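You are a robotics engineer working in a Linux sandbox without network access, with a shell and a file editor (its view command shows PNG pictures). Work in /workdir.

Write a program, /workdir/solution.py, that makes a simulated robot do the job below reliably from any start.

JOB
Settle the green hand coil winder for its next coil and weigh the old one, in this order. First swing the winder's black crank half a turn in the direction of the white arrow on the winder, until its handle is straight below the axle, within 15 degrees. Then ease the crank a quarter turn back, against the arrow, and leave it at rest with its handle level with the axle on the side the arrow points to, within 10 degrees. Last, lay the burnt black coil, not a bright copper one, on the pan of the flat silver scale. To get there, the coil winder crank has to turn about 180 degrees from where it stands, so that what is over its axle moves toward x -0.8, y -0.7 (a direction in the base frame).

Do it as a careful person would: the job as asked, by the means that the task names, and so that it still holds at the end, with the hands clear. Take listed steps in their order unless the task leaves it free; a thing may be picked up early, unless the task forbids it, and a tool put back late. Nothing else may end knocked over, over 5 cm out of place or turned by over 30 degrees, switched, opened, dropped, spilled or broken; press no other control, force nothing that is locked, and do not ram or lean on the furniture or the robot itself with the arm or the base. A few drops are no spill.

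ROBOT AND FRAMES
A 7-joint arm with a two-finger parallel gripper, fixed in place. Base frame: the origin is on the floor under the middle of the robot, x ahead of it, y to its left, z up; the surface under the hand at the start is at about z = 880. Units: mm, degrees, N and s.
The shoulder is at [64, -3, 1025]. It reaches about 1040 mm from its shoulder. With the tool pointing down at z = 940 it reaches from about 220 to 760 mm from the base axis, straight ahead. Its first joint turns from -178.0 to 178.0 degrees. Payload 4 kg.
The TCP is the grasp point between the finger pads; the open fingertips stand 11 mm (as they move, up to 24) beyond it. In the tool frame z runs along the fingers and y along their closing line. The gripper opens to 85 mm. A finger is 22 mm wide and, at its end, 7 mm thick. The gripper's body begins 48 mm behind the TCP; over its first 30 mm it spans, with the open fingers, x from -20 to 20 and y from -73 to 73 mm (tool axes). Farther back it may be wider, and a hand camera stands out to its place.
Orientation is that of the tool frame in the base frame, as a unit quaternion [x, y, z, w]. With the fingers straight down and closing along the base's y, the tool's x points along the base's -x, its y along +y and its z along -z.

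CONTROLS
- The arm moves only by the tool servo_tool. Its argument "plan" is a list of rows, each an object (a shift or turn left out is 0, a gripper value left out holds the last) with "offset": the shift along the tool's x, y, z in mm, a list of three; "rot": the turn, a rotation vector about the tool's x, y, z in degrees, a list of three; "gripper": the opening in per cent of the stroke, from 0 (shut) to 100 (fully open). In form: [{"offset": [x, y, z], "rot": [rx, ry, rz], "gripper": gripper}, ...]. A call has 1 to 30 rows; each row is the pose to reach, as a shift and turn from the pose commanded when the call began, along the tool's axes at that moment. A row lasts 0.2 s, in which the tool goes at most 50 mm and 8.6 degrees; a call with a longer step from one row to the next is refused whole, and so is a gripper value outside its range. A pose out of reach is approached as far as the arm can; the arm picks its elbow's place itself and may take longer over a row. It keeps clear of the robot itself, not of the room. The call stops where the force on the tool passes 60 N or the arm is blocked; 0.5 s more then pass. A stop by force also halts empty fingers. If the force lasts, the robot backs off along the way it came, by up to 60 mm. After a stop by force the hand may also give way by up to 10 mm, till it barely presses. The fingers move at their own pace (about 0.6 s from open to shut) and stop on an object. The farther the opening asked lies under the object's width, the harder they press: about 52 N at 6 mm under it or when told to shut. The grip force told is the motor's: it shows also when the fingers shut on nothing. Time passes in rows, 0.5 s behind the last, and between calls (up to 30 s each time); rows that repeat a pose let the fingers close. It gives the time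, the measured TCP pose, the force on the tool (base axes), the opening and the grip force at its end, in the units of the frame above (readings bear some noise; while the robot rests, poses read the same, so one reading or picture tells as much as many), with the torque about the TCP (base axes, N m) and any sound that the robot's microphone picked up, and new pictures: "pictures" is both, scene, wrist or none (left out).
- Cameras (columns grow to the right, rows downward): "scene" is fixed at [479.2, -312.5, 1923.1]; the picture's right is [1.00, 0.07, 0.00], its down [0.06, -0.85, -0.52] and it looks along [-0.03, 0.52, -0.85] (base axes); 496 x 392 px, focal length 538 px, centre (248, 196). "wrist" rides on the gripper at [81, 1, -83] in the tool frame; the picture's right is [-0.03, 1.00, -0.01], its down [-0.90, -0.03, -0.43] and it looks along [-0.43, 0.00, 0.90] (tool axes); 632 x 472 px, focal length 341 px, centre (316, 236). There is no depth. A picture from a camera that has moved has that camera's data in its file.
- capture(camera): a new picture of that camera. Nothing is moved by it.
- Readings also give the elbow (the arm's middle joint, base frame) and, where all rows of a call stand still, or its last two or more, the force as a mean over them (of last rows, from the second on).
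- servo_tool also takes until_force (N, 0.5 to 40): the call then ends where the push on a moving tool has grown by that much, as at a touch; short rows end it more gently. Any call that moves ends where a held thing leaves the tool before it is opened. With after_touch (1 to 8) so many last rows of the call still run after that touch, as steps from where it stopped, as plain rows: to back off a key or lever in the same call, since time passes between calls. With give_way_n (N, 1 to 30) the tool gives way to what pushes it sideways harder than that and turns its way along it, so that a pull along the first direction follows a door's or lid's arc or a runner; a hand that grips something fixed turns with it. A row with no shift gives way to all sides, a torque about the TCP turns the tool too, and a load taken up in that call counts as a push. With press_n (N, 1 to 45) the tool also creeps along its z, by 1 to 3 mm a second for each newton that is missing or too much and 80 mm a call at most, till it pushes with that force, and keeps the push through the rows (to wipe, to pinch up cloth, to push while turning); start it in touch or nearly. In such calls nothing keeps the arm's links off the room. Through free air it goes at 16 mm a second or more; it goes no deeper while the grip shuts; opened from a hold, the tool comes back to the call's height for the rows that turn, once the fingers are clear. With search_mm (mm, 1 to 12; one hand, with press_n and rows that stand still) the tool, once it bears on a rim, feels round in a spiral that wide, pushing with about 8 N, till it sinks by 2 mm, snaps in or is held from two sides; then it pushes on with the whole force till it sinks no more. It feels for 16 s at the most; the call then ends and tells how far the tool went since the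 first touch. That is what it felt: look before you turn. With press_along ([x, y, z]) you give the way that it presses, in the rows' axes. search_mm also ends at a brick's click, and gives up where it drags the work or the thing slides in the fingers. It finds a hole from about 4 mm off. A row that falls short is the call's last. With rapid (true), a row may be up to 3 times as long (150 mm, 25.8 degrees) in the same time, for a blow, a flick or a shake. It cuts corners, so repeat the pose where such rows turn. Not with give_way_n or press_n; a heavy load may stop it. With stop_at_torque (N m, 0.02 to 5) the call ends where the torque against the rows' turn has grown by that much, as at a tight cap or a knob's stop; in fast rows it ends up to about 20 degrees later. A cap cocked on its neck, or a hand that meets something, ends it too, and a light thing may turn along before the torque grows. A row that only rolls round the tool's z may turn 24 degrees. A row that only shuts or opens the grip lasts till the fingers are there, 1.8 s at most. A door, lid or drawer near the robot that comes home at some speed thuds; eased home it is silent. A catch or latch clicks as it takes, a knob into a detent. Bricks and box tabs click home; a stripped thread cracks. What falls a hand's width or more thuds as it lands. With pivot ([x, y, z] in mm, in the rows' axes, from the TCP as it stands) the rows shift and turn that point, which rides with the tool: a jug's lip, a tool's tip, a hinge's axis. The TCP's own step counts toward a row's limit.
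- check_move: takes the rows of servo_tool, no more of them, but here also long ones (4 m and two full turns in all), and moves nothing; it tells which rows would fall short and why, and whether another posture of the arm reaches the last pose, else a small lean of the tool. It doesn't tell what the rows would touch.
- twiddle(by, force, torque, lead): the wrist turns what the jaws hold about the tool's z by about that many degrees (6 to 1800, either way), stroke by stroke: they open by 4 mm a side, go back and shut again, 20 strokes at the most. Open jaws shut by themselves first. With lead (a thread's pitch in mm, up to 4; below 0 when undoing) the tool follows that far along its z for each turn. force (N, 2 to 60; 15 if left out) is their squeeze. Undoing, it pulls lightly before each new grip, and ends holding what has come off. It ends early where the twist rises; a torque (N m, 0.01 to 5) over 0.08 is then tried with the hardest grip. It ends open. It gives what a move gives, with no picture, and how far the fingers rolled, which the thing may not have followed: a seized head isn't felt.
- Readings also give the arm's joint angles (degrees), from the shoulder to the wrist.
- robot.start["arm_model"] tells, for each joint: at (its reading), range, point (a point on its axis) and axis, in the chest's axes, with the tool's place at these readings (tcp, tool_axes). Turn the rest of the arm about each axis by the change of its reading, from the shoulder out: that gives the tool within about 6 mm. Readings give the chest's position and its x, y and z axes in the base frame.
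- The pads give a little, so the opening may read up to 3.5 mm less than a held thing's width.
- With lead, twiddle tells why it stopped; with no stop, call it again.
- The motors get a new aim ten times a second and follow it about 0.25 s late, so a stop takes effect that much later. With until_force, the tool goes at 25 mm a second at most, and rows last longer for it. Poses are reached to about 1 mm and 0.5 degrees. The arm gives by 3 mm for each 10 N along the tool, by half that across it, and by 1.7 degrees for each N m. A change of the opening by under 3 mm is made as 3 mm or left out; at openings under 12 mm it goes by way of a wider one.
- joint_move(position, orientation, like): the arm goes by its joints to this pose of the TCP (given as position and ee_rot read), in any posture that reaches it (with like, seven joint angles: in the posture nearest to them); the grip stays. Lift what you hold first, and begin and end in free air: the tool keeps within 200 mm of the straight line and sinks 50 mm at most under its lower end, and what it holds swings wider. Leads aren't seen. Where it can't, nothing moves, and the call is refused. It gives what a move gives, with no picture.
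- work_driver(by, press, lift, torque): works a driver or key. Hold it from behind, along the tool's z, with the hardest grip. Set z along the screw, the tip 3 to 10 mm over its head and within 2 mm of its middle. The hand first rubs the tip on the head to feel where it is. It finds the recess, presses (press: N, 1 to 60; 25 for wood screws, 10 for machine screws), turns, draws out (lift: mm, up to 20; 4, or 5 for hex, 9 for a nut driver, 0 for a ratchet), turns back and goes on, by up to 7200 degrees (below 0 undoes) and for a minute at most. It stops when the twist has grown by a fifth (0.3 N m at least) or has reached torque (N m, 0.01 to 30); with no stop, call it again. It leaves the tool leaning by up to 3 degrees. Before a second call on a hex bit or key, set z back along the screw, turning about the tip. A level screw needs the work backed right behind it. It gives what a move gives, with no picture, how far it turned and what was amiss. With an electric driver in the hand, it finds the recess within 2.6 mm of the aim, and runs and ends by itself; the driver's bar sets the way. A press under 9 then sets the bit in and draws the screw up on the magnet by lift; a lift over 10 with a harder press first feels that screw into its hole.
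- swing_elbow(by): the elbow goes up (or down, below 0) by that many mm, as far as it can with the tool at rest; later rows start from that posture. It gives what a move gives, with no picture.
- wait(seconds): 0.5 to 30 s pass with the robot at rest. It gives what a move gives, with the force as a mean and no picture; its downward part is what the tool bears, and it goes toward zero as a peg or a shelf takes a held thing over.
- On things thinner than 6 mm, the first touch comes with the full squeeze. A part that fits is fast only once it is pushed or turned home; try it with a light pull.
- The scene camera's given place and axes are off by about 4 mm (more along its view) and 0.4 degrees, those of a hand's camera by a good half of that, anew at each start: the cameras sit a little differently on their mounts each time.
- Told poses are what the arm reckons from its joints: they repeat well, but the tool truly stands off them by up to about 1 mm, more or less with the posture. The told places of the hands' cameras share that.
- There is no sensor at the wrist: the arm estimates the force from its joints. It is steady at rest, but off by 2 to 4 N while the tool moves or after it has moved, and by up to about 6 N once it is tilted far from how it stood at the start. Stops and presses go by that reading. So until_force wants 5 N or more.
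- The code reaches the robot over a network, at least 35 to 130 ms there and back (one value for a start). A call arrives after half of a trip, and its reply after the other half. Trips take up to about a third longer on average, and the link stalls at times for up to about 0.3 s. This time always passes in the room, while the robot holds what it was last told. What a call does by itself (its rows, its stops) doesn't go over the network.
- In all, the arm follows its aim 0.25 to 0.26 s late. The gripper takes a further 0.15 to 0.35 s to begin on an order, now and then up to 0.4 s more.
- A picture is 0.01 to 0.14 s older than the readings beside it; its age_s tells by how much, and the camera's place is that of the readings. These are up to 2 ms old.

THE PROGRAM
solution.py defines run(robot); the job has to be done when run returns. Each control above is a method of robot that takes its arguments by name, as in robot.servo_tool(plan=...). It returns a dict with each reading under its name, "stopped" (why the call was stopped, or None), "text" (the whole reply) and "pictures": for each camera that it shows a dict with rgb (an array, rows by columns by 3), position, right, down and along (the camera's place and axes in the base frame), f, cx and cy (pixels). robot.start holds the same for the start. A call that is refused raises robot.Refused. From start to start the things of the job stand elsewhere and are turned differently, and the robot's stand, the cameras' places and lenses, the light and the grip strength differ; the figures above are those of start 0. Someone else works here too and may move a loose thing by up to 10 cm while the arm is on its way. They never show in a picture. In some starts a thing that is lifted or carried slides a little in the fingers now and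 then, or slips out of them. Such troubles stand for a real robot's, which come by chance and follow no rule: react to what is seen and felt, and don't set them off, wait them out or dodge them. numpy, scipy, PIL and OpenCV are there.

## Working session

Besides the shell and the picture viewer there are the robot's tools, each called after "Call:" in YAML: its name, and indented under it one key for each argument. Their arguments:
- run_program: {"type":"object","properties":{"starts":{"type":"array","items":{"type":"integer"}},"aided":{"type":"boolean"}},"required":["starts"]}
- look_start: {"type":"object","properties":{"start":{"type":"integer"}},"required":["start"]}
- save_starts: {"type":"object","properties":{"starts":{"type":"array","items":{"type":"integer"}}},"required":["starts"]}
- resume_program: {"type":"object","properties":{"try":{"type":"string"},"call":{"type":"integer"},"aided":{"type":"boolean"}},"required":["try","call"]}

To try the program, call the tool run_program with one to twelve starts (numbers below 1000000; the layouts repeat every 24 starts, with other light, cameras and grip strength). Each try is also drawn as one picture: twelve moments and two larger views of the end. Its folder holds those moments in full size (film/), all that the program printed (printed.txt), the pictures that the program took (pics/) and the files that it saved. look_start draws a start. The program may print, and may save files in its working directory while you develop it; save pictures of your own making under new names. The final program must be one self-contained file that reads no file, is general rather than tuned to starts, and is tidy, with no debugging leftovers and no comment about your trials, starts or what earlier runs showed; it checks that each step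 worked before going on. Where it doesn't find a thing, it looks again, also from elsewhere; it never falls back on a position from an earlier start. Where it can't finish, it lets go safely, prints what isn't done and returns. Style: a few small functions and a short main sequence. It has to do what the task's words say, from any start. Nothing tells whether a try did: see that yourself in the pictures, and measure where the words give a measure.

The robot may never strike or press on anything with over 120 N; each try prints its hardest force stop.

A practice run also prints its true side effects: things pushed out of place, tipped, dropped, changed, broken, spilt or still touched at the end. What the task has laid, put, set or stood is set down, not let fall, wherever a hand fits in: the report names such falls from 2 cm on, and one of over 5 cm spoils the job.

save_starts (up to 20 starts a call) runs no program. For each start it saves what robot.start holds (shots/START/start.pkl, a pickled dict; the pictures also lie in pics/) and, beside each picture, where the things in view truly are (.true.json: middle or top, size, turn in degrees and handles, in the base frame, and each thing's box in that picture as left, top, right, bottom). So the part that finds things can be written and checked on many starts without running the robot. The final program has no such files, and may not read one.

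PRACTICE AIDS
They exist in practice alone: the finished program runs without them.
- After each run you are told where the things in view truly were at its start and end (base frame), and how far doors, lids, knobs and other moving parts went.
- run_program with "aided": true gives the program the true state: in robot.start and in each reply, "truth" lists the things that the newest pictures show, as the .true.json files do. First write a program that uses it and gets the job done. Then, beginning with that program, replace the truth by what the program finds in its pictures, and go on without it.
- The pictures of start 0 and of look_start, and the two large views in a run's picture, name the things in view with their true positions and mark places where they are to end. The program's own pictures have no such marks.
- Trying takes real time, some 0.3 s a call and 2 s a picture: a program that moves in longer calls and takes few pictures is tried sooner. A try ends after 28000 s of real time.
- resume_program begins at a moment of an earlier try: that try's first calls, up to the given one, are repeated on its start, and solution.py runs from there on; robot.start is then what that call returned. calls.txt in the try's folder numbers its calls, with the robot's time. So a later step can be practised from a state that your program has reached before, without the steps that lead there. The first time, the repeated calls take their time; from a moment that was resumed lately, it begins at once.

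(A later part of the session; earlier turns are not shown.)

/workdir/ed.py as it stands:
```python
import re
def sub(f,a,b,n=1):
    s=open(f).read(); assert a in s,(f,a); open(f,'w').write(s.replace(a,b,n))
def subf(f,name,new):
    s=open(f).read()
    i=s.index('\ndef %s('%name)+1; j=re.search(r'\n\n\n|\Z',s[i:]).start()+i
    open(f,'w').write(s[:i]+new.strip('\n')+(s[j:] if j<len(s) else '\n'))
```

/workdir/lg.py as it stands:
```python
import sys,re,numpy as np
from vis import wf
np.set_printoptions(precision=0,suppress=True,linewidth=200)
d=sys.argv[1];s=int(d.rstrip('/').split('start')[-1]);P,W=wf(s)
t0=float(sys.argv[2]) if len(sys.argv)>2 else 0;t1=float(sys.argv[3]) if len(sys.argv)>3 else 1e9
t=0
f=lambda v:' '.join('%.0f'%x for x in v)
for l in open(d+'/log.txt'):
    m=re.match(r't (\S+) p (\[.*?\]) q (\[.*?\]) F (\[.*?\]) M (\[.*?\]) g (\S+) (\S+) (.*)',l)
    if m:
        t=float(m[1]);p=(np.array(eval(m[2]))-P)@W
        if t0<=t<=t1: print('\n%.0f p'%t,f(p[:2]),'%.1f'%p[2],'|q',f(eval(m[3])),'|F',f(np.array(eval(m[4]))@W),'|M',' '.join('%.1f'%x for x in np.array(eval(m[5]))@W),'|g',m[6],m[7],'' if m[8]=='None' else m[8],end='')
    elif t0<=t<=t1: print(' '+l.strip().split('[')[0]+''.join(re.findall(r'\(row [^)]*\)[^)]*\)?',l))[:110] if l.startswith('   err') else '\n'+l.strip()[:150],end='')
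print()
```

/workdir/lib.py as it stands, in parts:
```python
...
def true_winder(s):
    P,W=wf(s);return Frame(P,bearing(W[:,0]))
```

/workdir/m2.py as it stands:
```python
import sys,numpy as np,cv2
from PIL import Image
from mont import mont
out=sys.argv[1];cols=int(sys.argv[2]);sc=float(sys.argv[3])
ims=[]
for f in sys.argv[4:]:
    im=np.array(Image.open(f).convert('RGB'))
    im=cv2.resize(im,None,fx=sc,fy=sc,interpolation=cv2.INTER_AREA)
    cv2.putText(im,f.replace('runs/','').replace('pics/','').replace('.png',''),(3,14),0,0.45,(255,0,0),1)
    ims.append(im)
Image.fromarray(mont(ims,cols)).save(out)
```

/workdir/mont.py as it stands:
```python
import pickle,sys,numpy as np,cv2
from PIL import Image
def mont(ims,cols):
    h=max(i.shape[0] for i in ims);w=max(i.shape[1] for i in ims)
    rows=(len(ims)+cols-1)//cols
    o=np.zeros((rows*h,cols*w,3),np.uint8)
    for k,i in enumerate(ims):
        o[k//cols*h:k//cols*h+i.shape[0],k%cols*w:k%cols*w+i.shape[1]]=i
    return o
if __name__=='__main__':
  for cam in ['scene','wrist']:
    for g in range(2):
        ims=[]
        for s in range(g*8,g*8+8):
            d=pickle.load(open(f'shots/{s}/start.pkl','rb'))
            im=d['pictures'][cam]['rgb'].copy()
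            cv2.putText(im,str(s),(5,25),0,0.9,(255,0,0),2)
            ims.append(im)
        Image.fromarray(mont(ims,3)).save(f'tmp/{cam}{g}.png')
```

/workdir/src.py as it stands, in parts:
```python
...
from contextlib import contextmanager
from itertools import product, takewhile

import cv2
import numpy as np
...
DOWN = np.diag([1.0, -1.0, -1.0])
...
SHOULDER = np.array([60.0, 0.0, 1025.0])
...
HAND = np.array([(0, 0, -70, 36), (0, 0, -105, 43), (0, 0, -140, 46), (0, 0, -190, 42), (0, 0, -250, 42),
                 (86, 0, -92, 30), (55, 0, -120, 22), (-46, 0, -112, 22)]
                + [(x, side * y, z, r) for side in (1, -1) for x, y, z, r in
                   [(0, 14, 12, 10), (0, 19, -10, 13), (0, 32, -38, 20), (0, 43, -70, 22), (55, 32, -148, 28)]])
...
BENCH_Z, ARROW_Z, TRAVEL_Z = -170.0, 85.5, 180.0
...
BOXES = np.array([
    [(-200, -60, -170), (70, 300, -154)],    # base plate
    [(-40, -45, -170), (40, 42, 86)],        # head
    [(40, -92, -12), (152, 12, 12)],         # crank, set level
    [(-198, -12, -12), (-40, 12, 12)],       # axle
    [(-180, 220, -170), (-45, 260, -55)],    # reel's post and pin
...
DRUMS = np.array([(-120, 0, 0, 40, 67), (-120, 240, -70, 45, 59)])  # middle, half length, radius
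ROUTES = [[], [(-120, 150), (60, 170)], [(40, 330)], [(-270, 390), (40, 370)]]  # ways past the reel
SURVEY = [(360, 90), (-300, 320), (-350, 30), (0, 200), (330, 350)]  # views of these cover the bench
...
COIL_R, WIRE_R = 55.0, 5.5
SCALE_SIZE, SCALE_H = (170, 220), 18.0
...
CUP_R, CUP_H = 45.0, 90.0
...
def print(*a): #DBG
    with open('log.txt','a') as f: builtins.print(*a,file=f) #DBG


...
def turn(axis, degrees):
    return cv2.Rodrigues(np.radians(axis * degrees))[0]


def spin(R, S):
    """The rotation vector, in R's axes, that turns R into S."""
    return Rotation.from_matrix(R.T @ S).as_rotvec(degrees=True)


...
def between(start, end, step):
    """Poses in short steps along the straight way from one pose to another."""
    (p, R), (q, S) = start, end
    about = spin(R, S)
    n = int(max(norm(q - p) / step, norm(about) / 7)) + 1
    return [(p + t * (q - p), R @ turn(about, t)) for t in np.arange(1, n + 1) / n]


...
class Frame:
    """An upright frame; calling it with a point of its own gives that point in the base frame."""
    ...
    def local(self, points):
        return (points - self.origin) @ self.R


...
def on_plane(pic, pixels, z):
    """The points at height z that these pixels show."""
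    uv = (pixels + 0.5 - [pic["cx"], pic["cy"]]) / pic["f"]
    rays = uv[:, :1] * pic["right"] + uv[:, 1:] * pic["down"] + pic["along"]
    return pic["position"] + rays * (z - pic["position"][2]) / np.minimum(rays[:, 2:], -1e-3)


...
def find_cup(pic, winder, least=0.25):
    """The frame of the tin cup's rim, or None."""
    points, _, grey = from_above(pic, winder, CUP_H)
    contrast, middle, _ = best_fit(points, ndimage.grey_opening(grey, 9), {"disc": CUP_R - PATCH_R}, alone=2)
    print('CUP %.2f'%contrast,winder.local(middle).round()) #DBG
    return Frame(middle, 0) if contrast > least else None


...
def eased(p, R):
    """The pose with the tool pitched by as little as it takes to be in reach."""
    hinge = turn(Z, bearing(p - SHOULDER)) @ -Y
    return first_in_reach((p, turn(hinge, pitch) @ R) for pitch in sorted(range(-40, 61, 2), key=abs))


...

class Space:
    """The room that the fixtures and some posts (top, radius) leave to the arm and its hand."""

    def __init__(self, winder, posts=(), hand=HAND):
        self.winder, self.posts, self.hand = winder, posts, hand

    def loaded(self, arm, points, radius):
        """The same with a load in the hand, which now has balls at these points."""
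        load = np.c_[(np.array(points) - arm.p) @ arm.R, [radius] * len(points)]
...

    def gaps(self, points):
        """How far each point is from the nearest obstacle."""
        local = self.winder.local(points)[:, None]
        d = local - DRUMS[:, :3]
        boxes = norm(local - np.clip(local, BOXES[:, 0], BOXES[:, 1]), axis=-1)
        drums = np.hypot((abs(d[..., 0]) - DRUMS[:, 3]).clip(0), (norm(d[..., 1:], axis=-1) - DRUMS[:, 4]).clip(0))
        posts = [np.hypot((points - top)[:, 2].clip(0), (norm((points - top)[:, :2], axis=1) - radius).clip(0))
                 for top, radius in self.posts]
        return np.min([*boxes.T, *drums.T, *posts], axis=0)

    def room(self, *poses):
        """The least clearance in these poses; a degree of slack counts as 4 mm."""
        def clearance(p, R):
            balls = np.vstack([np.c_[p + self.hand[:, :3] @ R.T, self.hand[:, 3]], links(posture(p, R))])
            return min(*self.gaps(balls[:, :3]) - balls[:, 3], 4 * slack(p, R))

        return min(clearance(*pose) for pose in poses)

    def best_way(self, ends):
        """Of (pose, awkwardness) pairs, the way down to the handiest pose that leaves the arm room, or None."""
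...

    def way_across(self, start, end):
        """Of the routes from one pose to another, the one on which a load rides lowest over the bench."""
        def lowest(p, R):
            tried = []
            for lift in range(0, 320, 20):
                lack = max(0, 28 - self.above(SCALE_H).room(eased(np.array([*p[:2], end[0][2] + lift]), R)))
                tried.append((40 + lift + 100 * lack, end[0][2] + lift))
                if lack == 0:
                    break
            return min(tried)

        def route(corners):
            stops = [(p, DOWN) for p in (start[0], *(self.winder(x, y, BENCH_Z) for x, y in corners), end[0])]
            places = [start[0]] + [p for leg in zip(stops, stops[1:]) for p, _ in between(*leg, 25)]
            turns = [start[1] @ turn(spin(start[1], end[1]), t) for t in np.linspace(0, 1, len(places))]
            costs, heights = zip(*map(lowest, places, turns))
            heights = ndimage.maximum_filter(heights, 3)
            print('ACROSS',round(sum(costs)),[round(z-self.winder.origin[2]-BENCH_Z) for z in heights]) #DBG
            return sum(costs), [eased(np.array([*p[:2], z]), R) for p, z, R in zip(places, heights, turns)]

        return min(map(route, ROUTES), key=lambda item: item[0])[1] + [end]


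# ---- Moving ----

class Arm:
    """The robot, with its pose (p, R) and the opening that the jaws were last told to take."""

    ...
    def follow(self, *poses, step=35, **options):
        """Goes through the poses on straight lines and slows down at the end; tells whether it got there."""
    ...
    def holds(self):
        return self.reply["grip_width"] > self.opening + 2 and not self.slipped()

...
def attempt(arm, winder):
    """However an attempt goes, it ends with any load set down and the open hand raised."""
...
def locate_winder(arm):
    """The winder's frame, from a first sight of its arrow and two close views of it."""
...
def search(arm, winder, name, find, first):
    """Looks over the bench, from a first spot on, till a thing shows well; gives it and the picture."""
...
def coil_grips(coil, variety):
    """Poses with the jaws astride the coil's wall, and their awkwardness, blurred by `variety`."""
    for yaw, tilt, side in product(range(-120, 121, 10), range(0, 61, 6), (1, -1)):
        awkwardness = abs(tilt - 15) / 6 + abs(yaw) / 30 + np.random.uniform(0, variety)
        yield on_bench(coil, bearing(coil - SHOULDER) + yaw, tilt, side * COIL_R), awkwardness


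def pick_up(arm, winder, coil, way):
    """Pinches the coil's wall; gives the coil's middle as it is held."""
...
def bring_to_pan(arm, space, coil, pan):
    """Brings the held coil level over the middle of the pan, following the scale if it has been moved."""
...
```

```bash
cd /workdir && python3 lg.py runs/038_start1025 | grep "left the\|COIL 0.[78]" | cut -c1-90 | uniq | head -20; grep -n " 1[2-5][0-9]\.[0-9] s" runs/038_start1025/calls.txt | tr '\n' ';' | cut -c1-900; cat > x_b.py <<'E'


def run(robot):
    arm = Arm(robot)
    winder=locate_winder(arm)
    def truth():
        t=[t for t in robot.capture(camera='wrist')['truth'] if t['name']=='burnt black coil']
        return (np.array(t[0]['centre']),t[0]['tilt']) if t else (np.zeros(3),-1)
    coil=Frame(winder(-300,320,-170),0)
    for k in range(5):
        coil, pic = search(arm, winder, "black coil", find_coil, coil.origin)
        cup = find_cup(pic, winder)
        space = Space(winder, [(cup.origin, CUP_R)] if cup else [])
        way = space.best_way(coil_grips(coil.origin, 3 * k))
        with attempt(arm, winder):
            pick_up(arm, winder, coil.origin, way)
            p,R=arm.p,arm.R;c,_=truth()
            o='RES g %.1f %.0f:'%(arm.reply['grip_width'],arm.reply['grasp_force'])
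            for dz in (20,50,90,40,90,40,90,40):
                ok=arm.follow((p+dz*Z,R))
                c1,t=truth()
                o+=' [%s t%d g%.1f]'%(' '.join('%d'%round(x) for x in c1-c-(arm.p-p)),t,arm.reply['grip_width'])
                if not arm.holds(): o+=' LOST';break
            print(o)
E
cat src.py x_b.py > solution.py
```

```text
COIL 0.77 [-292.  294. -164.]
COIL 0.76 [-334.  378. -164.]
COIL 0.77 [-334.  380. -164.]
191 p -338 317 -86.3 |q -27 56 -1 33 -11 76 41 |F 4 -4 -1 |M 0.5 0.6 -0.0 |g 0.0 61.1 stop
COIL 0.78 [-340.  378. -164.]
227 p -311 313 -86.1 |q -29 52 -5 44 -4 68 26 |F 3 0 -0 |M -0.1 0.4 0.1 |g 0.0 58.3 stoppe
COIL 0.79 [-308.  362. -164.]
262 p -305 286 32.4 |q -25 52 -1 20 -2 94 14 |F 3 -3 -2 |M 0.5 0.3 0.1 |g 0.0 60.8 stopped
COIL 0.77 [-338.  302. -164.]
300 p -11 209 30.9 |q -47 28 5 66 -5 68 9 |F 4 -3 -1 |M 0.3 0.4 0.1 |g 0.0 61.2 stopped in
COIL 0.75 [  16.  214. -155.]
364 p -291 80 -50.3 |q -20 17 1 98 -6 47 16 |F 3 -1 -1 |M 0.2 0.4 0.1 |g 48.2 0.4 stopped 
386 p -288 82 -46.3 |q -20 17 2 98 -6 48 16 |F 4 -2 -0 |M 0.3 0.4 0.1 |g 47.9 0.0 stopped 
71:71 120.0 s servo_tool;72:72 122.8 s servo_tool;73:73 124.5 s servo_tool;74:74 127.2 s servo_tool;75:75 128.8 s servo_tool;76:76 130.3 s servo_tool;77:77 131.9 s servo_tool;78:78 132.0 s capture;79:79 134.0 s servo_tool;80:80 135.8 s joint_move;81:81 135.8 s capture;82:82 138.8 s servo_tool;83:83 138.9 s capture;84:84 144.3 s servo_tool;85:85 145.9 s joint_move;86:86 146.0 s capture;87:87 148.0 s servo_tool;88:88 149.8 s servo_tool;89:89 153.1 s servo_tool;90:90 153.2 s capture;91:91 157.4 s servo_tool;92:92 159.0 s servo_tool;
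```

Call:
run_program:
  starts: [1025,1011,1016,1015]
  aided: true

```text
start 1025: the program ran to its end; ended at 172 s after 126 calls; force stops 0; side effects: none; picture: runs/039_start1025/film.png
truly, at the start (base frame, mm): coil winder crank middle [351.0, -258.0, 1056.0], turned to 0.0 degrees (shut 0.0, open 360.0); burnt black coil middle [695.0, -286.0, 885.0], turned 98.0 degrees; wire scale pan top [136.0, -723.0, 897.0], turned -140.0 degrees; turn counter hand middle [256.0, -307.0, 1093.0], turned to 0.0 degrees (shut 0.0, open 360.0)
truly, at the end (base frame, mm): coil winder crank middle [351.0, -258.0, 1056.0], turned to 0.0 degrees (shut 0.0, open 360.0); burnt black coil middle [750.0, -338.0, 885.0], turned 122.0 degrees; wire scale pan top [136.0, -723.0, 897.0], turned -140.0 degrees; winder wire reel middle [551.0, -393.0, 980.0], turned to 0.0 degrees (shut 0.0, open 360.0); tin varnish cup middle [800.0, -107.0, 925.0], turned 97.0 degrees; varnish brush middle [566.0, -162.0, 888.0], turned 173.0 degrees
truly, parts that move: coil winder crank turns from 0 (shut) to 360 (open) degrees: 0 at the start, 0 to 0 on the way, 0 at the end; turn counter hand turns from 0 (shut) to 360 (open) degrees: 0 at the start, 0 to 0 on the way, 0 at the end; winder wire reel turns from 0 (shut) to 360 (open) degrees: 0 at the start, 0 to 0 on the way, 0 at the end; left side bench drawer slides from 0 (shut) to 415 (open) mm: 0 at the start, 0 to 0 on the way, 0 at the end

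start 1011: the program ran to its end; ended at 200 s after 147 calls; force stops 0; side effects: none; picture: runs/039_start1011/film.png
truly, at the start (base frame, mm): coil winder crank middle [362.0, 279.0, 1050.0], turned to 0.0 degrees (shut 0.0, open 360.0); burnt black coil middle [731.0, 360.0, 879.0], turned 155.0 degrees; wire scale pan top [498.0, -224.0, 892.0], turned -100.0 degrees; turn counter hand middle [325.0, 179.0, 1087.0], turned to 0.0 degrees (shut 0.0, open 360.0); winder wire reel middle [600.0, 316.0, 974.0], turned to 0.0 degrees (shut 0.0, open 360.0)
truly, at the end (base frame, mm): coil winder crank middle [362.0, 279.0, 1050.0], turned to 0.0 degrees (shut 0.0, open 360.0); burnt black coil middle [739.0, 332.0, 879.0], turned -180.0 degrees; wire scale pan top [498.0, -224.0, 892.0], turned -100.0 degrees; winder wire reel middle [600.0, 316.0, 974.0], turned to 0.0 degrees (shut 0.0, open 360.0); turn counter hand middle [325.0, 179.0, 1087.0], turned to 0.0 degrees (shut 0.0, open 360.0)
truly, parts that move: coil winder crank turns from 0 (shut) to 360 (open) degrees: 0 at the start, 0 to 0 on the way, 0 at the end; turn counter hand turns from 0 (shut) to 360 (open) degrees: 0 at the start, 0 to 0 on the way, 0 at the end; winder wire reel turns from 0 (shut) to 360 (open) degrees: 0 at the start, 0 to 0 on the way, 0 at the end

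start 1016: the program ran to its end; ended at 208 s after 160 calls; force stops 0; side effects: none; picture: runs/039_start1016/film.png
truly, at the start (base frame, mm): coil winder crank middle [390.0, -230.0, 1055.0], turned to 0.0 degrees (shut 0.0, open 360.0); burnt black coil middle [770.0, -340.0, 884.0], turned 143.0 degrees; wire scale pan top [126.0, -541.0, 896.0], turned -130.0 degrees; turn counter hand middle [289.0, -266.0, 1092.0], turned to 0.0 degrees (shut 0.0, open 360.0); winder wire reel middle [572.0, -388.0, 978.0], turned to 0.0 degrees (shut 0.0, open 360.0)
truly, at the end (base frame, mm): coil winder crank middle [390.0, -230.0, 1055.0], turned to 0.0 degrees (shut 0.0, open 360.0); burnt black coil middle [802.0, -353.0, 884.0], turned 143.0 degrees; wire scale pan top [126.0, -541.0, 896.0], turned -130.0 degrees; winder wire reel middle [572.0, -388.0, 978.0], turned to 0.0 degrees (shut 0.0, open 360.0); varnish brush middle [648.0, -64.0, 887.0], turned 150.0 degrees; tin varnish cup middle [816.0, -12.0, 924.0], turned 9.0 degrees
truly, parts that move: coil winder crank turns from 0 (shut) to 360 (open) degrees: 0 at the start, 0 to 0 on the way, 0 at the end; turn counter hand turns from 0 (shut) to 360 (open) degrees: 0 at the start, 0 to 0 on the way, 0 at the end; winder wire reel turns from 0 (shut) to 360 (open) degrees: 0 at the start, 0 to 0 on the way, 0 at the end; wire scale tare button slides from 0 (shut) to 2 (open) mm: -0 at the start, -0 to -0 on the way, -0 at the end

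start 1015: the program ran to its end; ended at 222 s after 161 calls; force stops 0; side effects: none; picture: runs/039_start1015/film.png
truly, at the start (base frame, mm): coil winder crank middle [461.0, 13.0, 1062.0], turned to 0.0 degrees (shut 0.0, open 360.0); burnt black coil middle [866.0, 133.0, 891.0], turned -50.0 degrees; wire scale pan top [560.0, -489.0, 903.0], turned -87.0 degrees; turn counter hand middle [416.0, -84.0, 1099.0], turned to 0.0 degrees (shut 0.0, open 360.0); winder wire reel middle [701.0, 31.0, 985.0], turned to 0.0 degrees (shut 0.0, open 360.0); varnish brush middle [543.0, 233.0, 894.0], turned -155.0 degrees
truly, at the end (base frame, mm): coil winder crank middle [461.0, 13.0, 1062.0], turned to 0.0 degrees (shut 0.0, open 360.0); burnt black coil middle [874.0, 146.0, 891.0], turned -45.0 degrees; wire scale pan top [560.0, -489.0, 903.0], turned -87.0 degrees; winder wire reel middle [701.0, 31.0, 985.0], turned to 0.0 degrees (shut 0.0, open 360.0); tin varnish cup middle [695.0, 386.0, 931.0], turned 41.0 degrees; varnish brush middle [543.0, 233.0, 894.0], turned -155.0 degrees
truly, parts that move: coil winder crank turns from 0 (shut) to 360 (open) degrees: 0 at the start, 0 to 0 on the way, 0 at the end; turn counter hand turns from 0 (shut) to 360 (open) degrees: 0 at the start, 0 to 0 on the way, 0 at the end; winder wire reel turns from 0 (shut) to 360 (open) degrees: 0 at the start, 0 to 0 on the way, 0 at the end; left side bench drawer slides from 0 (shut) to 415 (open) mm: 0 at the start, 0 to 0 on the way, 0 at the end
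```

```bash
cd /workdir && for d in runs/039_*; do echo $d; grep "RES\|WAY\|TOUCH" $d/log.txt | sed -E 's/WAY room \[.*\] //' | tr '\n' ' ' | sed 's/tilt/\ntilt/g'; echo; done
```

```text
runs/039_start1011

tilt 48 yaw 34 TOUCH -0.8/-11 RES g 11.2 40: [0 -1 -20 t0 g0.0] LOST 
tilt 48 yaw 34 TOUCH -0.9/-13 RES g 10.8 40: [0 0 1 t0 g10.8] [0 0 0 t0 g10.8] [0 0 1 t0 g10.8] [-1 -1 1 t0 g10.8] [0 -1 0 t0 g10.8] [-1 -1 0 t0 g10.8] [-1 -1 0 t0 g10.4] [0 0 0 t0 g10.4] TOUCH 3.8/-12 
tilt 54 yaw 44 TOUCH -1.3/-9 RES g 10.8 40: [0 1 0 t0 g10.8] [0 0 0 t0 g10.8] [0 0 0 t0 g10.8] [0 0 1 t0 g10.8] [0 1 -1 t0 g10.8] [0 1 0 t0 g10.8] [0 1 -1 t0 g10.8] [1 0 0 t0 g10.8] TOUCH 2.4/-10 
tilt 48 yaw 34 TOUCH -1.1/-11 RES g 13.2 40: [0 0 0 t1 g13.2] [0 0 0 t1 g13.2] [0 0 0 t1 g13.2] [0 0 0 t1 g13.2] [0 0 0 t1 g13.2] [0 0 -1 t1 g13.2] [0 0 0 t1 g13.2] [0 0 1 t1 g13.2] TOUCH 4.2/-10 
tilt 48 yaw 24 TOUCH -1.1/-19 RES g 12.0 40: [0 0 1 t0 g12.0] [1 0 0 t0 g12.0] [1 0 0 t0 g12.0] [1 -1 -1 t2 g11.6] [0 0 -2 t2 g11.6] [0 -1 -1 t2 g11.6] [0 -1 -86 t0 g0.0] LOST 
runs/039_start1015

tilt 42 yaw -4 TOUCH -0.4/3 RES g 13.2 49: [0 0 -1 t1 g13.2] [0 0 -1 t1 g13.2] [0 0 0 t1 g13.2] [0 0 0 t1 g13.2] [-1 0 0 t1 g13.2] [0 0 0 t1 g13.2] [-1 0 0 t1 g13.2] [0 0 0 t1 g13.2] TOUCH 5.2/3 
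tilt 42 yaw -14 TOUCH -0.6/11 RES g 10.4 49: [0 0 0 t0 g10.4] [1 0 1 t0 g10.4] [0 0 0 t0 g10.4] [0 0 -1 t0 g10.4] [0 0 0 t0 g10.4] [0 0 0 t0 g10.4] [0 0 0 t0 g10.4] [0 -1 0 t0 g10.4] TOUCH 5.2/11 
tilt 48 yaw -14 TOUCH -0.6/16 RES g 10.8 48: [0 0 0 t0 g10.8] [0 0 -5 t2 g10.4] [0 0 -4 t2 g10.4] [0 1 -5 t2 g10.8] [0 0 -8 t3 g10.8] [0 1 -14 t7 g10.8] [0 1 -13 t7 g10.8] [0 1 -13 t7 g10.8] TOUCH 34.2/15 
tilt 48 yaw -14 TOUCH -0.6/13 RES g 10.8 49: [0 0 0 t0 g10.8] [0 -1 0 t0 g10.8] [0 0 0 t0 g10.8] [0 -1 0 t0 g10.8] [1 0 0 t0 g10.8] [1 0 0 t0 g10.8] [0 -1 0 t0 g10.8] [0 0 1 t0 g10.8] TOUCH 4.2/14 
tilt 54 yaw -14 TOUCH -1.1/25 RES g 10.4 49: [0 0 0 t0 g10.4] [0 0 0 t1 g10.4] [0 0 -1 t0 g10.4] [0 -1 0 t0 g10.4] [-1 0 0 t0 g10.4] [0 -1 0 t0 g10.8] [0 0 0 t0 g10.8] [0 0 0 t0 g10.8] TOUCH 3.0/26 
runs/039_start1016

tilt 18 yaw -4 TOUCH -1.1/0 RES g 13.2 86: [0 1 -1 t0 g13.2] [0 0 0 t0 g13.2] [-1 1 0 t1 g13.2] [-1 0 0 t0 g13.2] [0 0 0 t0 g13.2] [0 1 0 t0 g13.2] [0 1 0 t0 g13.2] [0 0 0 t0 g13.2] TOUCH 4.8/11 
tilt 18 yaw -6 TOUCH -1.1/4 RES g 13.5 87: [0 -1 -1 t2 g13.5] [0 0 0 t2 g13.5] [-1 -1 1 t2 g13.5] [-1 0 0 t2 g13.5] [-1 0 0 t2 g13.5] [0 -1 0 t2 g13.5] [-1 -1 0 t2 g13.5] [-1 0 0 t2 g13.5] TOUCH 4.8/11 
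tilt 18 yaw 6 TOUCH -1.1/5 RES g 11.2 87: [0 0 0 t1 g11.2] [0 0 0 t2 g11.2] [-1 0 0 t2 g11.2] [0 0 0 t1 g11.2] [0 0 0 t1 g11.2] [0 -1 1 t1 g11.2] [0 0 0 t1 g11.2] [-1 0 1 t1 g11.2] TOUCH 4.8/3 
tilt 18 yaw -27 TOUCH -0.9/1 RES g 10.8 86: [0 0 -1 t0 g10.8] [0 1 0 t0 g10.8] [0 1 0 t0 g10.5] [-1 1 0 t0 g10.5] [0 1 0 t0 g10.5] [0 1 0 t0 g10.5] [0 0 0 t0 g10.5] [0 0 -1 t0 g10.5] TOUCH 5.1/5 
tilt 24 yaw -4 TOUCH -1.1/0 RES g 12.5 87: [0 0 0 t0 g12.5] [0 -1 0 t0 g12.5] [0 0 1 t0 g12.5] [1 0 0 t0 g12.5] [0 0 0 t0 g12.5] [1 0 0 t0 g12.5] [1 0 0 t0 g12.5] [0 0 0 t0 g12.5] TOUCH 5.2/12 
runs/039_start1025

tilt 12 yaw -4 TOUCH 3.0/0 RES g 12.2 76: [0 0 0 t2 g12.2] [3 3 -47 t5 g10.4] [0 6 -57 t0 g0.0] LOST 
tilt 12 yaw -4 
tilt 18 yaw -4 TOUCH 3.1/2 RES g 14.0 77: [0 0 0 t1 g14.0] [0 0 -1 t1 g14.0] [-1 1 1 t1 g14.0] [0 0 0 t1 g14.0] [0 0 -1 t1 g14.0] [0 0 0 t1 g14.0] [0 0 0 t1 g14.0] [-1 1 -1 t1 g14.0] TOUCH 9.1/3 
tilt 12 yaw -47 TOUCH 3.1/2 RES g 10.8 77: [1 1 0 t0 g10.4] [1 1 -1 t0 g10.4] [1 1 0 t0 g10.4] [0 0 1 t0 g10.4] [0 1 -1 t0 g10.4] [1 0 0 t0 g10.4] [0 0 -1 t0 g10.4] [0 0 0 t0 g10.4] TOUCH 8.4/3 
tilt 18 yaw 37 TOUCH 3.3/-1 RES g 11.9 76: [1 0 0 t0 g11.9] [0 0 -1 t0 g11.9] [0 0 -1 t0 g11.9] [0 0 0 t0 g11.9] [0 0 -1 t0 g11.9] [0 0 0 t0 g11.9] [0 0 -1 t0 g11.9] [0 0 0 t0 g11.9] TOUCH 8.8/-2 
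```

```bash
cd /workdir && cat > gr.py <<'E'
import glob,re,sys
for f in sorted(sum((glob.glob('/workdir/runs/%s*/log.txt'%a) for a in sys.argv[1:]),[])):
    o=[];st=None
    for l in open(f):
        if l.startswith('WAY') and st is None: tilt=l.split()[-3]
        if l.startswith('t '):
            t=float(l.split()[1]);g,F=map(float,re.search(r' g (\S+) (\S+)',l).groups())
            if st is None and 8<g<16 and F>5: st=(t,g,F)
            elif st and g<5: o.append('LOST(%s %.1f %.0fs)'%(tilt,st[1],t-st[0]));FF=st[2];st=None
            elif st and g>17: o.append('ok(%s %.1f>%.1f)'%(tilt,st[1],gl));FF=st[2];st=None
            gl=g
    if o: print(f.split('/')[-2][9:],'%dN'%FF,*o)
E
python3 gr.py 033 034 035 038
```

```text
124 68N LOST(54 11.2 4s) ok(60 11.2>10.3)
196 79N ok(60 13.2>13.2)
220 48N ok(54 13.1>12.9)
244 33N ok(18 13.3>12.9)
1008 40N LOST(42 13.2 3s) LOST(36 11.6 2s) ok(42 11.6>11.2)
1009 71N ok(18 12.7>12.7)
1010 57N ok(18 10.8>10.8)
1011 39N ok(48 11.2>11.2)
1013 31N ok(18 12.4>12.4)
1014 69N ok(18 13.9>13.9)
1015 48N LOST(42 13.2 2s) LOST(42 13.2 7s) ok(12 10.8>10.8)
1016 87N ok(18 13.5>13.5)
1017 80N LOST(30 10.9 6s) ok(24 14.5>13.3)
1018 55N LOST(18 12.8 10s) ok(18 12.4>10.8)
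1019 61N ok(12 12.8>12.8)
1020 34N ok(18 13.6>10.5)
1021 40N ok(36 10.8>10.3)
1022 31N ok(48 10.9>10.9)
1023 76N ok(18 11.3>11.3)
1024 36N ok(18 12.7>12.7)
1025 76N ok(12 11.9>11.9)
1026 60N LOST(30 13.3 7s) ok(18 14.1>14.1)
1027 62N LOST(12 13.1 7s) ok(12 10.9>10.4)
1028 31N ok(42 12.7>12.7)
1029 39N ok(30 10.9>10.4)
1030 88N LOST(18 13.2 2s) LOST(36 10.8 7s) ok(18 14.1>14.1)
1031 84N ok(30 10.7>10.4)
1011 40N LOST(48 12.0 2s) LOST(48 10.8 5s) ok(12 14.4>14.0)
1022 31N LOST(48 10.4 7s) LOST(12 14.1 2s) ok(18 14.1>13.6)
1024 37N ok(18 11.2>10.4)
1025 76N LOST(18 13.7 2s) LOST(18 10.8 3s) LOST(12 14.0 3s) LOST(18 14.0 7s)
1026 60N ok(30 13.7>10.7) LOST(18 11.8 3s) ok(6 13.3>13.3) LOST(6 14.1 3s) ok(12 14.1>14.1)
1035 44N ok(48 12.8>12.8)
1048 94N ok(18 12.1>10.4)
268 43N ok(18 13.7>13.7)
```

```bash
cd /workdir && nproc && cat lib.py && ls runs/038_start1025/pics | tail -42 | grep png | tr '\n' ' '; python3 - <<'E'
from lib import *
import builtins
for s in range(24):
    w=true_winder(s); builtins.print(s,w.local(SHOULDER).round()[:2],end='; ')
E
```

```text
2
exec(open('/workdir/src.py').read()); del print
from vis import wf,load,allstarts,save,runs,pic
import sys,re,glob,json,os
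np.set_printoptions(precision=0,suppress=True,linewidth=200)
def true_winder(s):
    P,W=wf(s);return Frame(P,bearing(W[:,0]))
181_wrist.png 185_wrist.png 188_wrist.png 195_wrist.png 199_wrist.png 202_wrist.png 205_wrist.png 208_wrist.png 211_wrist.png 214_wrist.png 216_wrist.png 228_wrist.png 239_wrist.png 248_wrist.png 250_wrist.png 260_wrist.png 263_wrist.png 267_wrist.png 269_wrist.png 272_wrist.png 274_wrist.png 0 [  47. -406.]; 1 [ -42. -390.]; 2 [-202. -498.]; 3 [ 163. -319.]; 4 [ 222. -505.]; 5 [-103. -398.]; 6 [  35. -478.]; 7 [ -79. -400.]; 8 [ -18. -394.]; 9 [ 199. -231.]; 10 [ 120. -396.]; 11 [ -67. -486.]; 12 [ -66. -468.]; 13 [  34. -331.]; 14 [ 308. -295.]; 15 [ 143. -345.]; 16 [  92. -341.]; 17 [-113. -389.]; 18 [ 190. -238.]; 19 [ 103. -660.]; 20 [ -19. -388.]; 21 [  57. -390.]; 22 [  70. -434.]; 23 [ -80. -591.]; 
```

```bash
cd /workdir && python3 - <<'E'
from lib import *
import subprocess
def near(d,x,y):
    s=int(d.split('start')[-1]);w=true_winder(s);best=[]
    for f in sorted(glob.glob(d+'/pics/*wrist.png')):
        p=pic(f);c=on_plane(p,np.array([[316.,190]]),w.origin[2]-170)[0]
        if p['position'][2]-w.origin[2]>200: best.append((norm(w.local(c)[:2]-[x,y]),f))
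    return min(best)[1]
fs=[near('runs/038_start1025',16,214),near('runs/038_start1011',-150,400),near('runs/035_start1026',100,150),near('runs/034_start1017',70,380)]
subprocess.run(['python3','m2.py','/tmp/a.png','2','0.9']+fs)
E
python3 lg.py runs/038_start1011 | grep "left the\|COIL" | cut -c1-70 | uniq | tr '\n' ';'
```

```text
COIL 0.77 [-152.  374. -164.];COIL 0.52 [-152.  378. -164.];COIL 0.47 [-146.  378. -164.];142 p -113 414 -48.7 |q 8 48 -7 62 -43 42 72 |F -0 -4 1 |M 0.2 0.3 -0.;COIL 0.77 [-134.  380. -164.];COIL 0.52 [-134.  382. -164.];COIL 0.51 [-132.  386. -164.];180 p 107 291 -78.1 |q -17 28 -20 109 -84 14 111 |F -0 -1 -0 |M 0.0 0.;COIL 0.50 [  64.  292. -164.];COIL 0.73 [  62.  292. -164.];COIL 0.49 [  60.  292. -156.];COIL 0.44 [  58.  294. -164.];COIL 0.85 [ 420.  100. -146.];
```

View /tmp/a.png

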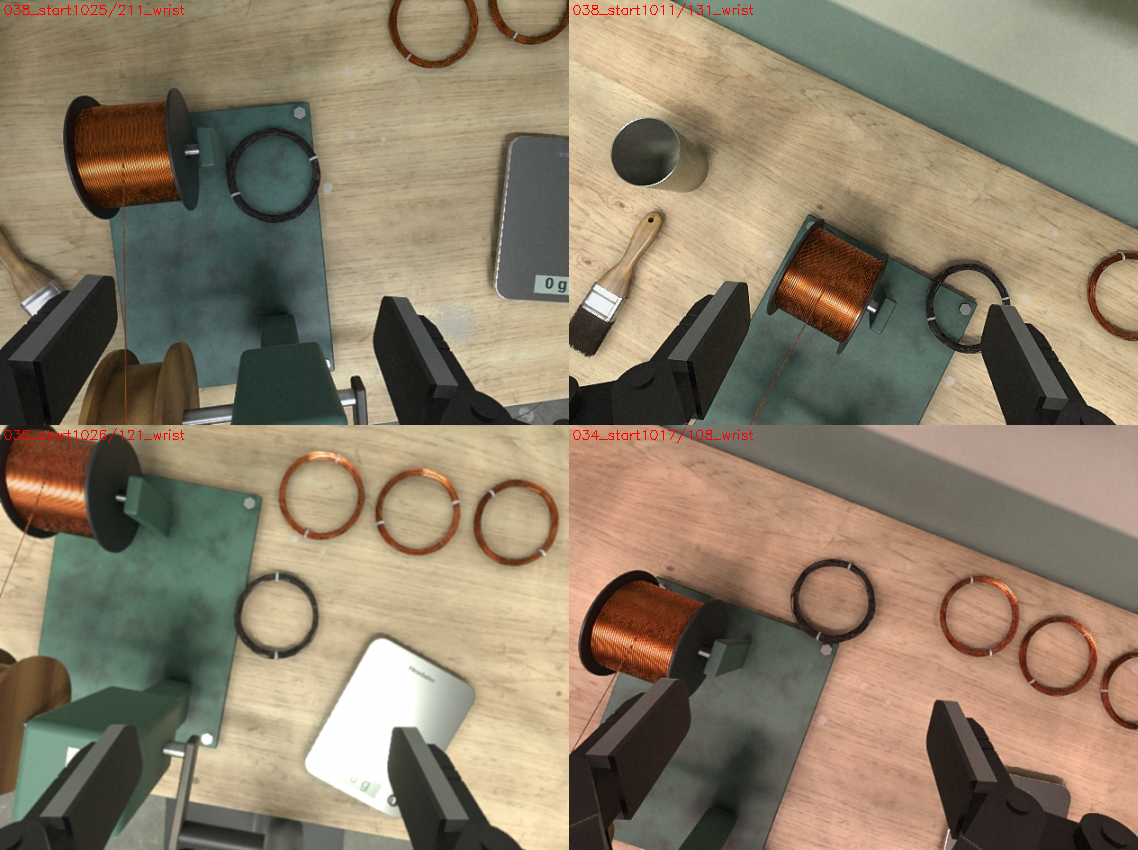

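```bash
cd /workdir && python3 - <<'E'
import glob,re
for f in sorted(glob.glob('/workdir/runs/03[45]*/log.txt')):
    L=open(f).read().splitlines()
    i=[k for k,l in enumerate(L) if l.startswith('ACROSS')][0]
    A=L[i:i+4];c=[int(a.split()[1]) for a in A];b=c.index(min(c))
    coil=[l for l in L[:i] if l.startswith('COIL')][-1][10:-7]
    print(int(f.split('start')[1][:4])%24,coil,c,b,' '.join(str(x//10) for x in eval(re.search(r'\[.*\]',A[b])[0])[::2]))
E
```

```text
0 [-164.  416. [4482, 11397, 3986, 3757] 3 8 8 14 16 20 20 20 16 10 8 8 8 10 10 10 10 8
1 [-288.  382. [3260, 4180, 2804, 11553] 2 8 14 18 18 18 18 16 12 8 8 8 8 8 8 8
2 [-274.  278. [4620, 4601, 3560, 3956] 2 20 22 32 32 30 26 20 14 10 10 8 10 10 8 8 8 8
3 [-146.  378. [2398, 7490, 2644, 3900] 0 18 20 22 22 20 16 8 8 8 8 8 8 8 8
5 [-282.  358. [3600, 4186, 4218, 1898] 3 8 10 10 10 16 16 16 10 12 12 8 8 8 8 8 8 8 8
6 [-340.  238. [5000, 4160, 3765, 2846] 3 8 8 10 12 16 20 20 20 14 10 10 8 8 8 8 8 8 8 8 8
7 [-230.  408. [3147, 5839, 4245, 3292] 0 8 18 22 22 24 24 20 14 14 14 10 10 10 8 8
8 [-302.  352. [4180, 4522, 2850, 2399] 3 8 10 10 8 12 12 12 12 8 8 8 8 8 8 8 8 12 10
9 [-254.  376. [2830, 5419, 2320, 10040] 2 10 18 20 20 20 18 16 10 8 8 8 8 8 8 8
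10 [-292.  266. [3491, 4009, 3520, 4295] 0 16 28 30 28 28 28 26 16 8 8 8 8 8 8 8
11 [-276.  124. [4718, 3400, 3864, 4334] 1 8 28 28 28 28 28 26 18 8 8 8 12 12 12
12 [-272.  288. [4540, 4427, 3340, 3160] 3 8 8 10 10 12 14 20 20 16 10 10 8 8 8 8 8 8 8 8 8
13 [-314.  402. [2781, 6343, 2429, 6349] 2 8 8 14 20 20 20 18 16 10 8 8 8 8 8 8 8
14 [-136.  396. [1748, 5949, 2000, 3725] 0 8 20 20 20 16 8 8 8 8 8 8 8 8 8
15 [-308.  294. [6689, 4332, 3580, 4582] 2 8 20 28 32 36 36 22 18 12 8 8 8 8 8 8 8 8 8
16 [-222.  360. [3246, 4438, 4613, 4398] 0 20 22 36 34 32 22 16 10 8 8 8 8 8 8
17 [-292.  302. [3420, 3820, 5009, 2035] 3 8 8 10 12 12 14 14 14 10 10 12 12 8 8 8 8 8 8
18 [-328.  320. [4598, 4444, 5628, 9163] 1 8 16 22 28 28 28 28 28 24 20 14 16 16 14 8 8
19 [-276.    4. [5388, 5403, 5618, 129042] 0 8 30 30 32 34 34 32 32 32 26 26 18 8
20 [-254.  412. [3208, 5879, 4865, 4379] 0 8 14 20 22 22 22 22 14 12 10 10 8 8 8 8
21 [-266.  382. [3300, 7341, 2360, 8042] 2 8 18 20 20 20 18 16 10 8 8 8 8 8 8 8 8 8
22 [-300.  270. [3520, 3980, 3340, 5640] 2 8 26 28 32 28 28 22 16 8 8 8 8 8 8 8 8 8
23 [-314.  232. [5170, 4580, 3714, 4661] 2 9 21 27 29 31 29 23 19 13 13 11 9 9 9 9 9 9 9 9
```

```bash
cd /workdir && cp src.py src_v1.py && python3 - <<'E'
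from ed import *
s=open('src.py').read()
i=s.index('class Space:'); j=s.index('    def gaps(self, points):')
s=s[:i]+'''class Space(NamedTuple):
    """The room that the fixtures and some posts (top, radius) leave to the arm and its hand."""
    winder: Frame
    posts: list = []
    boxes: np.ndarray = BOXES
    hand: np.ndarray = HAND

    def loaded(self, arm, points, radius):
        """The same with a load in the hand, which now has balls at these points."""
        load = np.c_[(np.array(points) - arm.p) @ arm.R, [radius] * len(points)]
        return self._replace(hand=np.vstack([HAND, load]))

    def above(self, height):
        """The same without all that is below a height over the bench."""
        return self._replace(posts=[*self.posts, (self.winder(0, 0, BENCH_Z + height), np.inf)])

'''+s[j:]
s=s.replace("np.clip(local, BOXES[:, 0], BOXES[:, 1])","np.clip(local, self.boxes[:, 0], self.boxes[:, 1])")
s=s.replace("from itertools import product, takewhile\n","from itertools import product, takewhile\nfrom typing import NamedTuple\n")
i=s.index('    def way_across(self, start, end):'); j=s.index('\n\n# ---- Moving')
s=s[:i]+'''    def way_across(self, start, end):
        """Of the routes from one pose to another, the one on which a load rides lowest over free bench."""
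        def lowest(place, R):
            tried = []
            for lift in range(0, 320, 20):
                p = np.array([*(place - R @ load)[:2], end[0][2] + lift])
                lack = max(0, 25 - self.above(SCALE_H).room(eased(p, R)))
                tried.append((lift + 100 * lack, *p))
                if lack == 0:
                    break
            return min(tried)

        def route(corners, swerve):
            first, last = (p + R @ load for p, R in (start, end))
            stops = [(p, DOWN) for p in (first, *(self.winder(x, y, BENCH_Z) for x, y in corners), last)]
            places = [first] + [p for leg in zip(stops, stops[1:]) for p, _ in between(*leg, 25)]
            turns = [turn(Z, np.interp(t, (0, 0.2, 0.6, 1), (0, swerve, swerve, 0)))
                     @ start[1] @ turn(spin(start[1], end[1]), t) for t in np.linspace(0, 1, len(places))]
            costs, x, y, z = zip(*map(lowest, places, turns))
            track = np.c_[x, y, ndimage.maximum_filter(z, 3)]
            overhang = sum(max(0, COIL_R - self.gaps(p + np.outer((70, 120, 170), Z)).min()) for p in places)
            print('ACROSS',round(sum(costs)+ 40 * len(places) + 20 * overhang),ROUTES.index(corners),swerve,'over %d'%overhang,'lack %d'%(max(c-(h-end[0][2]) for c,h in zip(costs,z))/100),'pitch %d'%max(norm(spin(R,eased(p,R)[1])) for p,R in zip(track,turns)),[round((z-self.winder.origin[2]-BENCH_Z)/10) for z in track[::2,2]]) #DBG
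            return sum(costs) + 40 * len(places) + 20 * overhang, list(map(eased, track, turns))

        load = self.hand[len(HAND):, :3].mean(0)
        return min(starmap(route, product(ROUTES, (0, -40, 40))), key=lambda item: item[0])[1] + [end]
'''+s[j:]
s=s.replace("import product, takewhile","import product, starmap, takewhile")
s=s.replace("ROUTES = [[], [(-120, 150), (60, 170)], [(40, 330)], [(-270, 390), (40, 370)]]","ROUTES = [[], [(-220, 125), (60, 135)], [(-230, 375), (0, 375)]]")
open('src.py','w').write(s)
E
cat > rt.py <<'E'
from lib import *
import lib,builtins,time
class A: pass
out=[]
lib.print=lambda *a: out.append(a)
for f in sorted(glob.glob('/workdir/runs/03[45]*/log.txt'))[int(sys.argv[1])::2]:
    L=open(f).read().splitlines();s=int(f.split('start')[1][:4])
    i=[k for k,l in enumerate(L) if l.startswith('ACROSS')][0]
    g=lambda k:np.array(re.search(r'\[(.*?)\]',[l for l in L[:i] if l.startswith(k)][-1])[1].split(),float)
    w=true_winder(s);coil=w(*g('COIL')[:2],-164.5);pan=Frame(w(*g('SCALE')),0)
    cupc=float([l for l in L[:i] if l.startswith('CUP')][-1].split()[1])
    space=Space(w,[(w(*g('CUP')),CUP_R)] if cupc>.25 else [])
    way=space.best_way(coil_grips(coil,0));arm=A();arm.p,arm.R=way[-1]
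    class Done(Exception):pass
    def carry(arm,space,p,R):
        space.way_across((arm.p,arm.R),(p+40*Z,R));raise Done
    lib.carry=carry;out.clear();t=time.time()
    try: bring_to_pan(arm,space,coil,pan)
    except Done: pass
    R=[a for a in out if a[0]=='ACROSS'];b=min(R,key=lambda a:a[1]);b2=min([a for a in R if a[2]==2],key=lambda a:a[1])
    builtins.print(s%24,'%.0fs'%(time.time()-t),*b[1:-1],' '.join(map(str,b[-1])),*(('| behind',)+b2[1:-1] if b is not b2 else ()))
E
(python3 rt.py 0 > /tmp/o0 & python3 rt.py 1 > /tmp/o1; wait); sort -n /tmp/o0 /tmp/o1
```

```text
0 1s 2896 0 -40 over 0 lack 6 pitch 10 8 16 20 20 18 18 16 10 8 8 8 10 12 12 | behind 3191 2 -40 over 0 lack 6 pitch 23
1 1s 2220 2 0 over 0 lack 0 pitch 3 8 8 16 18 18 18 16 14 14 10 8 8 8 8 8 8 8
2 2s 2720 2 -40 over 0 lack 0 pitch 38 8 10 12 14 14 12 16 16 16 14 12 12 12 10 10 10 8 10 10 8
3 1s 2380 2 0 over 0 lack 0 pitch 0 16 16 14 18 18 18 16 8 8 8 8 8 8 8 8 8 8 8
5 1s 1720 2 -40 over 0 lack 0 pitch 15 8 8 10 10 10 10 12 12 10 10 10 8 8 8 8 8 8
6 2s 2420 2 40 over 0 lack 0 pitch 28 8 14 14 14 14 14 14 12 12 10 10 10 10 8 8 8 8 8 8
7 1s 2320 2 -40 over 0 lack 0 pitch 0 8 8 18 18 18 18 12 14 14 10 8 8 8 8 8 8 8
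8 1s 1866 2 -40 over 0 lack 0 pitch 15 8 8 10 18 18 8 16 12 12 10 8 8 8 8 8 8 8
9 1s 2073 2 -40 over 0 lack 0 pitch 0 8 16 18 18 18 16 12 12 8 8 8 8 8 8 8 8
10 1s 2298 2 -40 over 0 lack 0 pitch 29 8 10 12 14 14 14 14 12 14 14 12 10 8 8 8 8 8 8 8
11 2s 3014 2 -40 over 0 lack 0 pitch 38 8 8 18 22 22 14 14 14 14 14 14 12 12 12 10 8 8 8 8 8 8
12 2s 2160 2 -40 over 0 lack 0 pitch 28 8 10 12 12 14 14 14 14 12 12 10 10 8 8 8 8 8 8 8
13 1s 2162 2 0 over 0 lack 0 pitch 0 8 8 8 18 18 18 16 12 12 8 8 8 8 8 8 8 8
14 1s 1660 0 0 over 0 lack 0 pitch 0 8 18 20 20 16 8 8 8 8 8 8 8 8 | behind 2360 2 0 over 0 lack 0 pitch 2
15 1s 2538 2 0 over 0 lack 0 pitch 7 8 12 12 16 18 18 18 16 12 12 10 8 8 8 8 8 8 8 8
16 1s 2120 2 0 over 0 lack 0 pitch 6 14 16 18 18 18 16 10 10 8 8 8 8 8 8 8 8
17 1s 1840 2 -40 over 0 lack 0 pitch 15 8 8 10 10 10 10 10 12 12 12 12 12 10 8 8 8 8 8
18 1s 2319 2 0 over 0 lack 0 pitch 0 8 8 8 16 18 18 18 18 12 12 10 8 8 8 8 8 8 8
19 9s 7870 1 0 over 160 lack 0 pitch 28 8 8 12 28 30 30 34 28 26 26 24 24 14 14 12 8 | behind 74341 2 40 over 0 lack 65 pitch 60
20 1s 2476 2 -40 over 0 lack 2 pitch 15 8 8 18 18 18 18 12 16 16 8 8 8 8 8 8 8
21 1s 2360 2 0 over 0 lack 0 pitch 0 8 8 18 18 18 18 14 12 12 8 8 8 8 8 8 8 8 8
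22 1s 2080 2 -40 over 0 lack 0 pitch 26 8 8 10 12 12 12 14 12 14 12 10 8 8 8 8 8 8 8 8
23 3s 3824 2 0 over 0 lack 0 pitch 36 12 18 22 22 26 26 26 20 18 18 12 12 10 8 8 8 8 8 8 8
```

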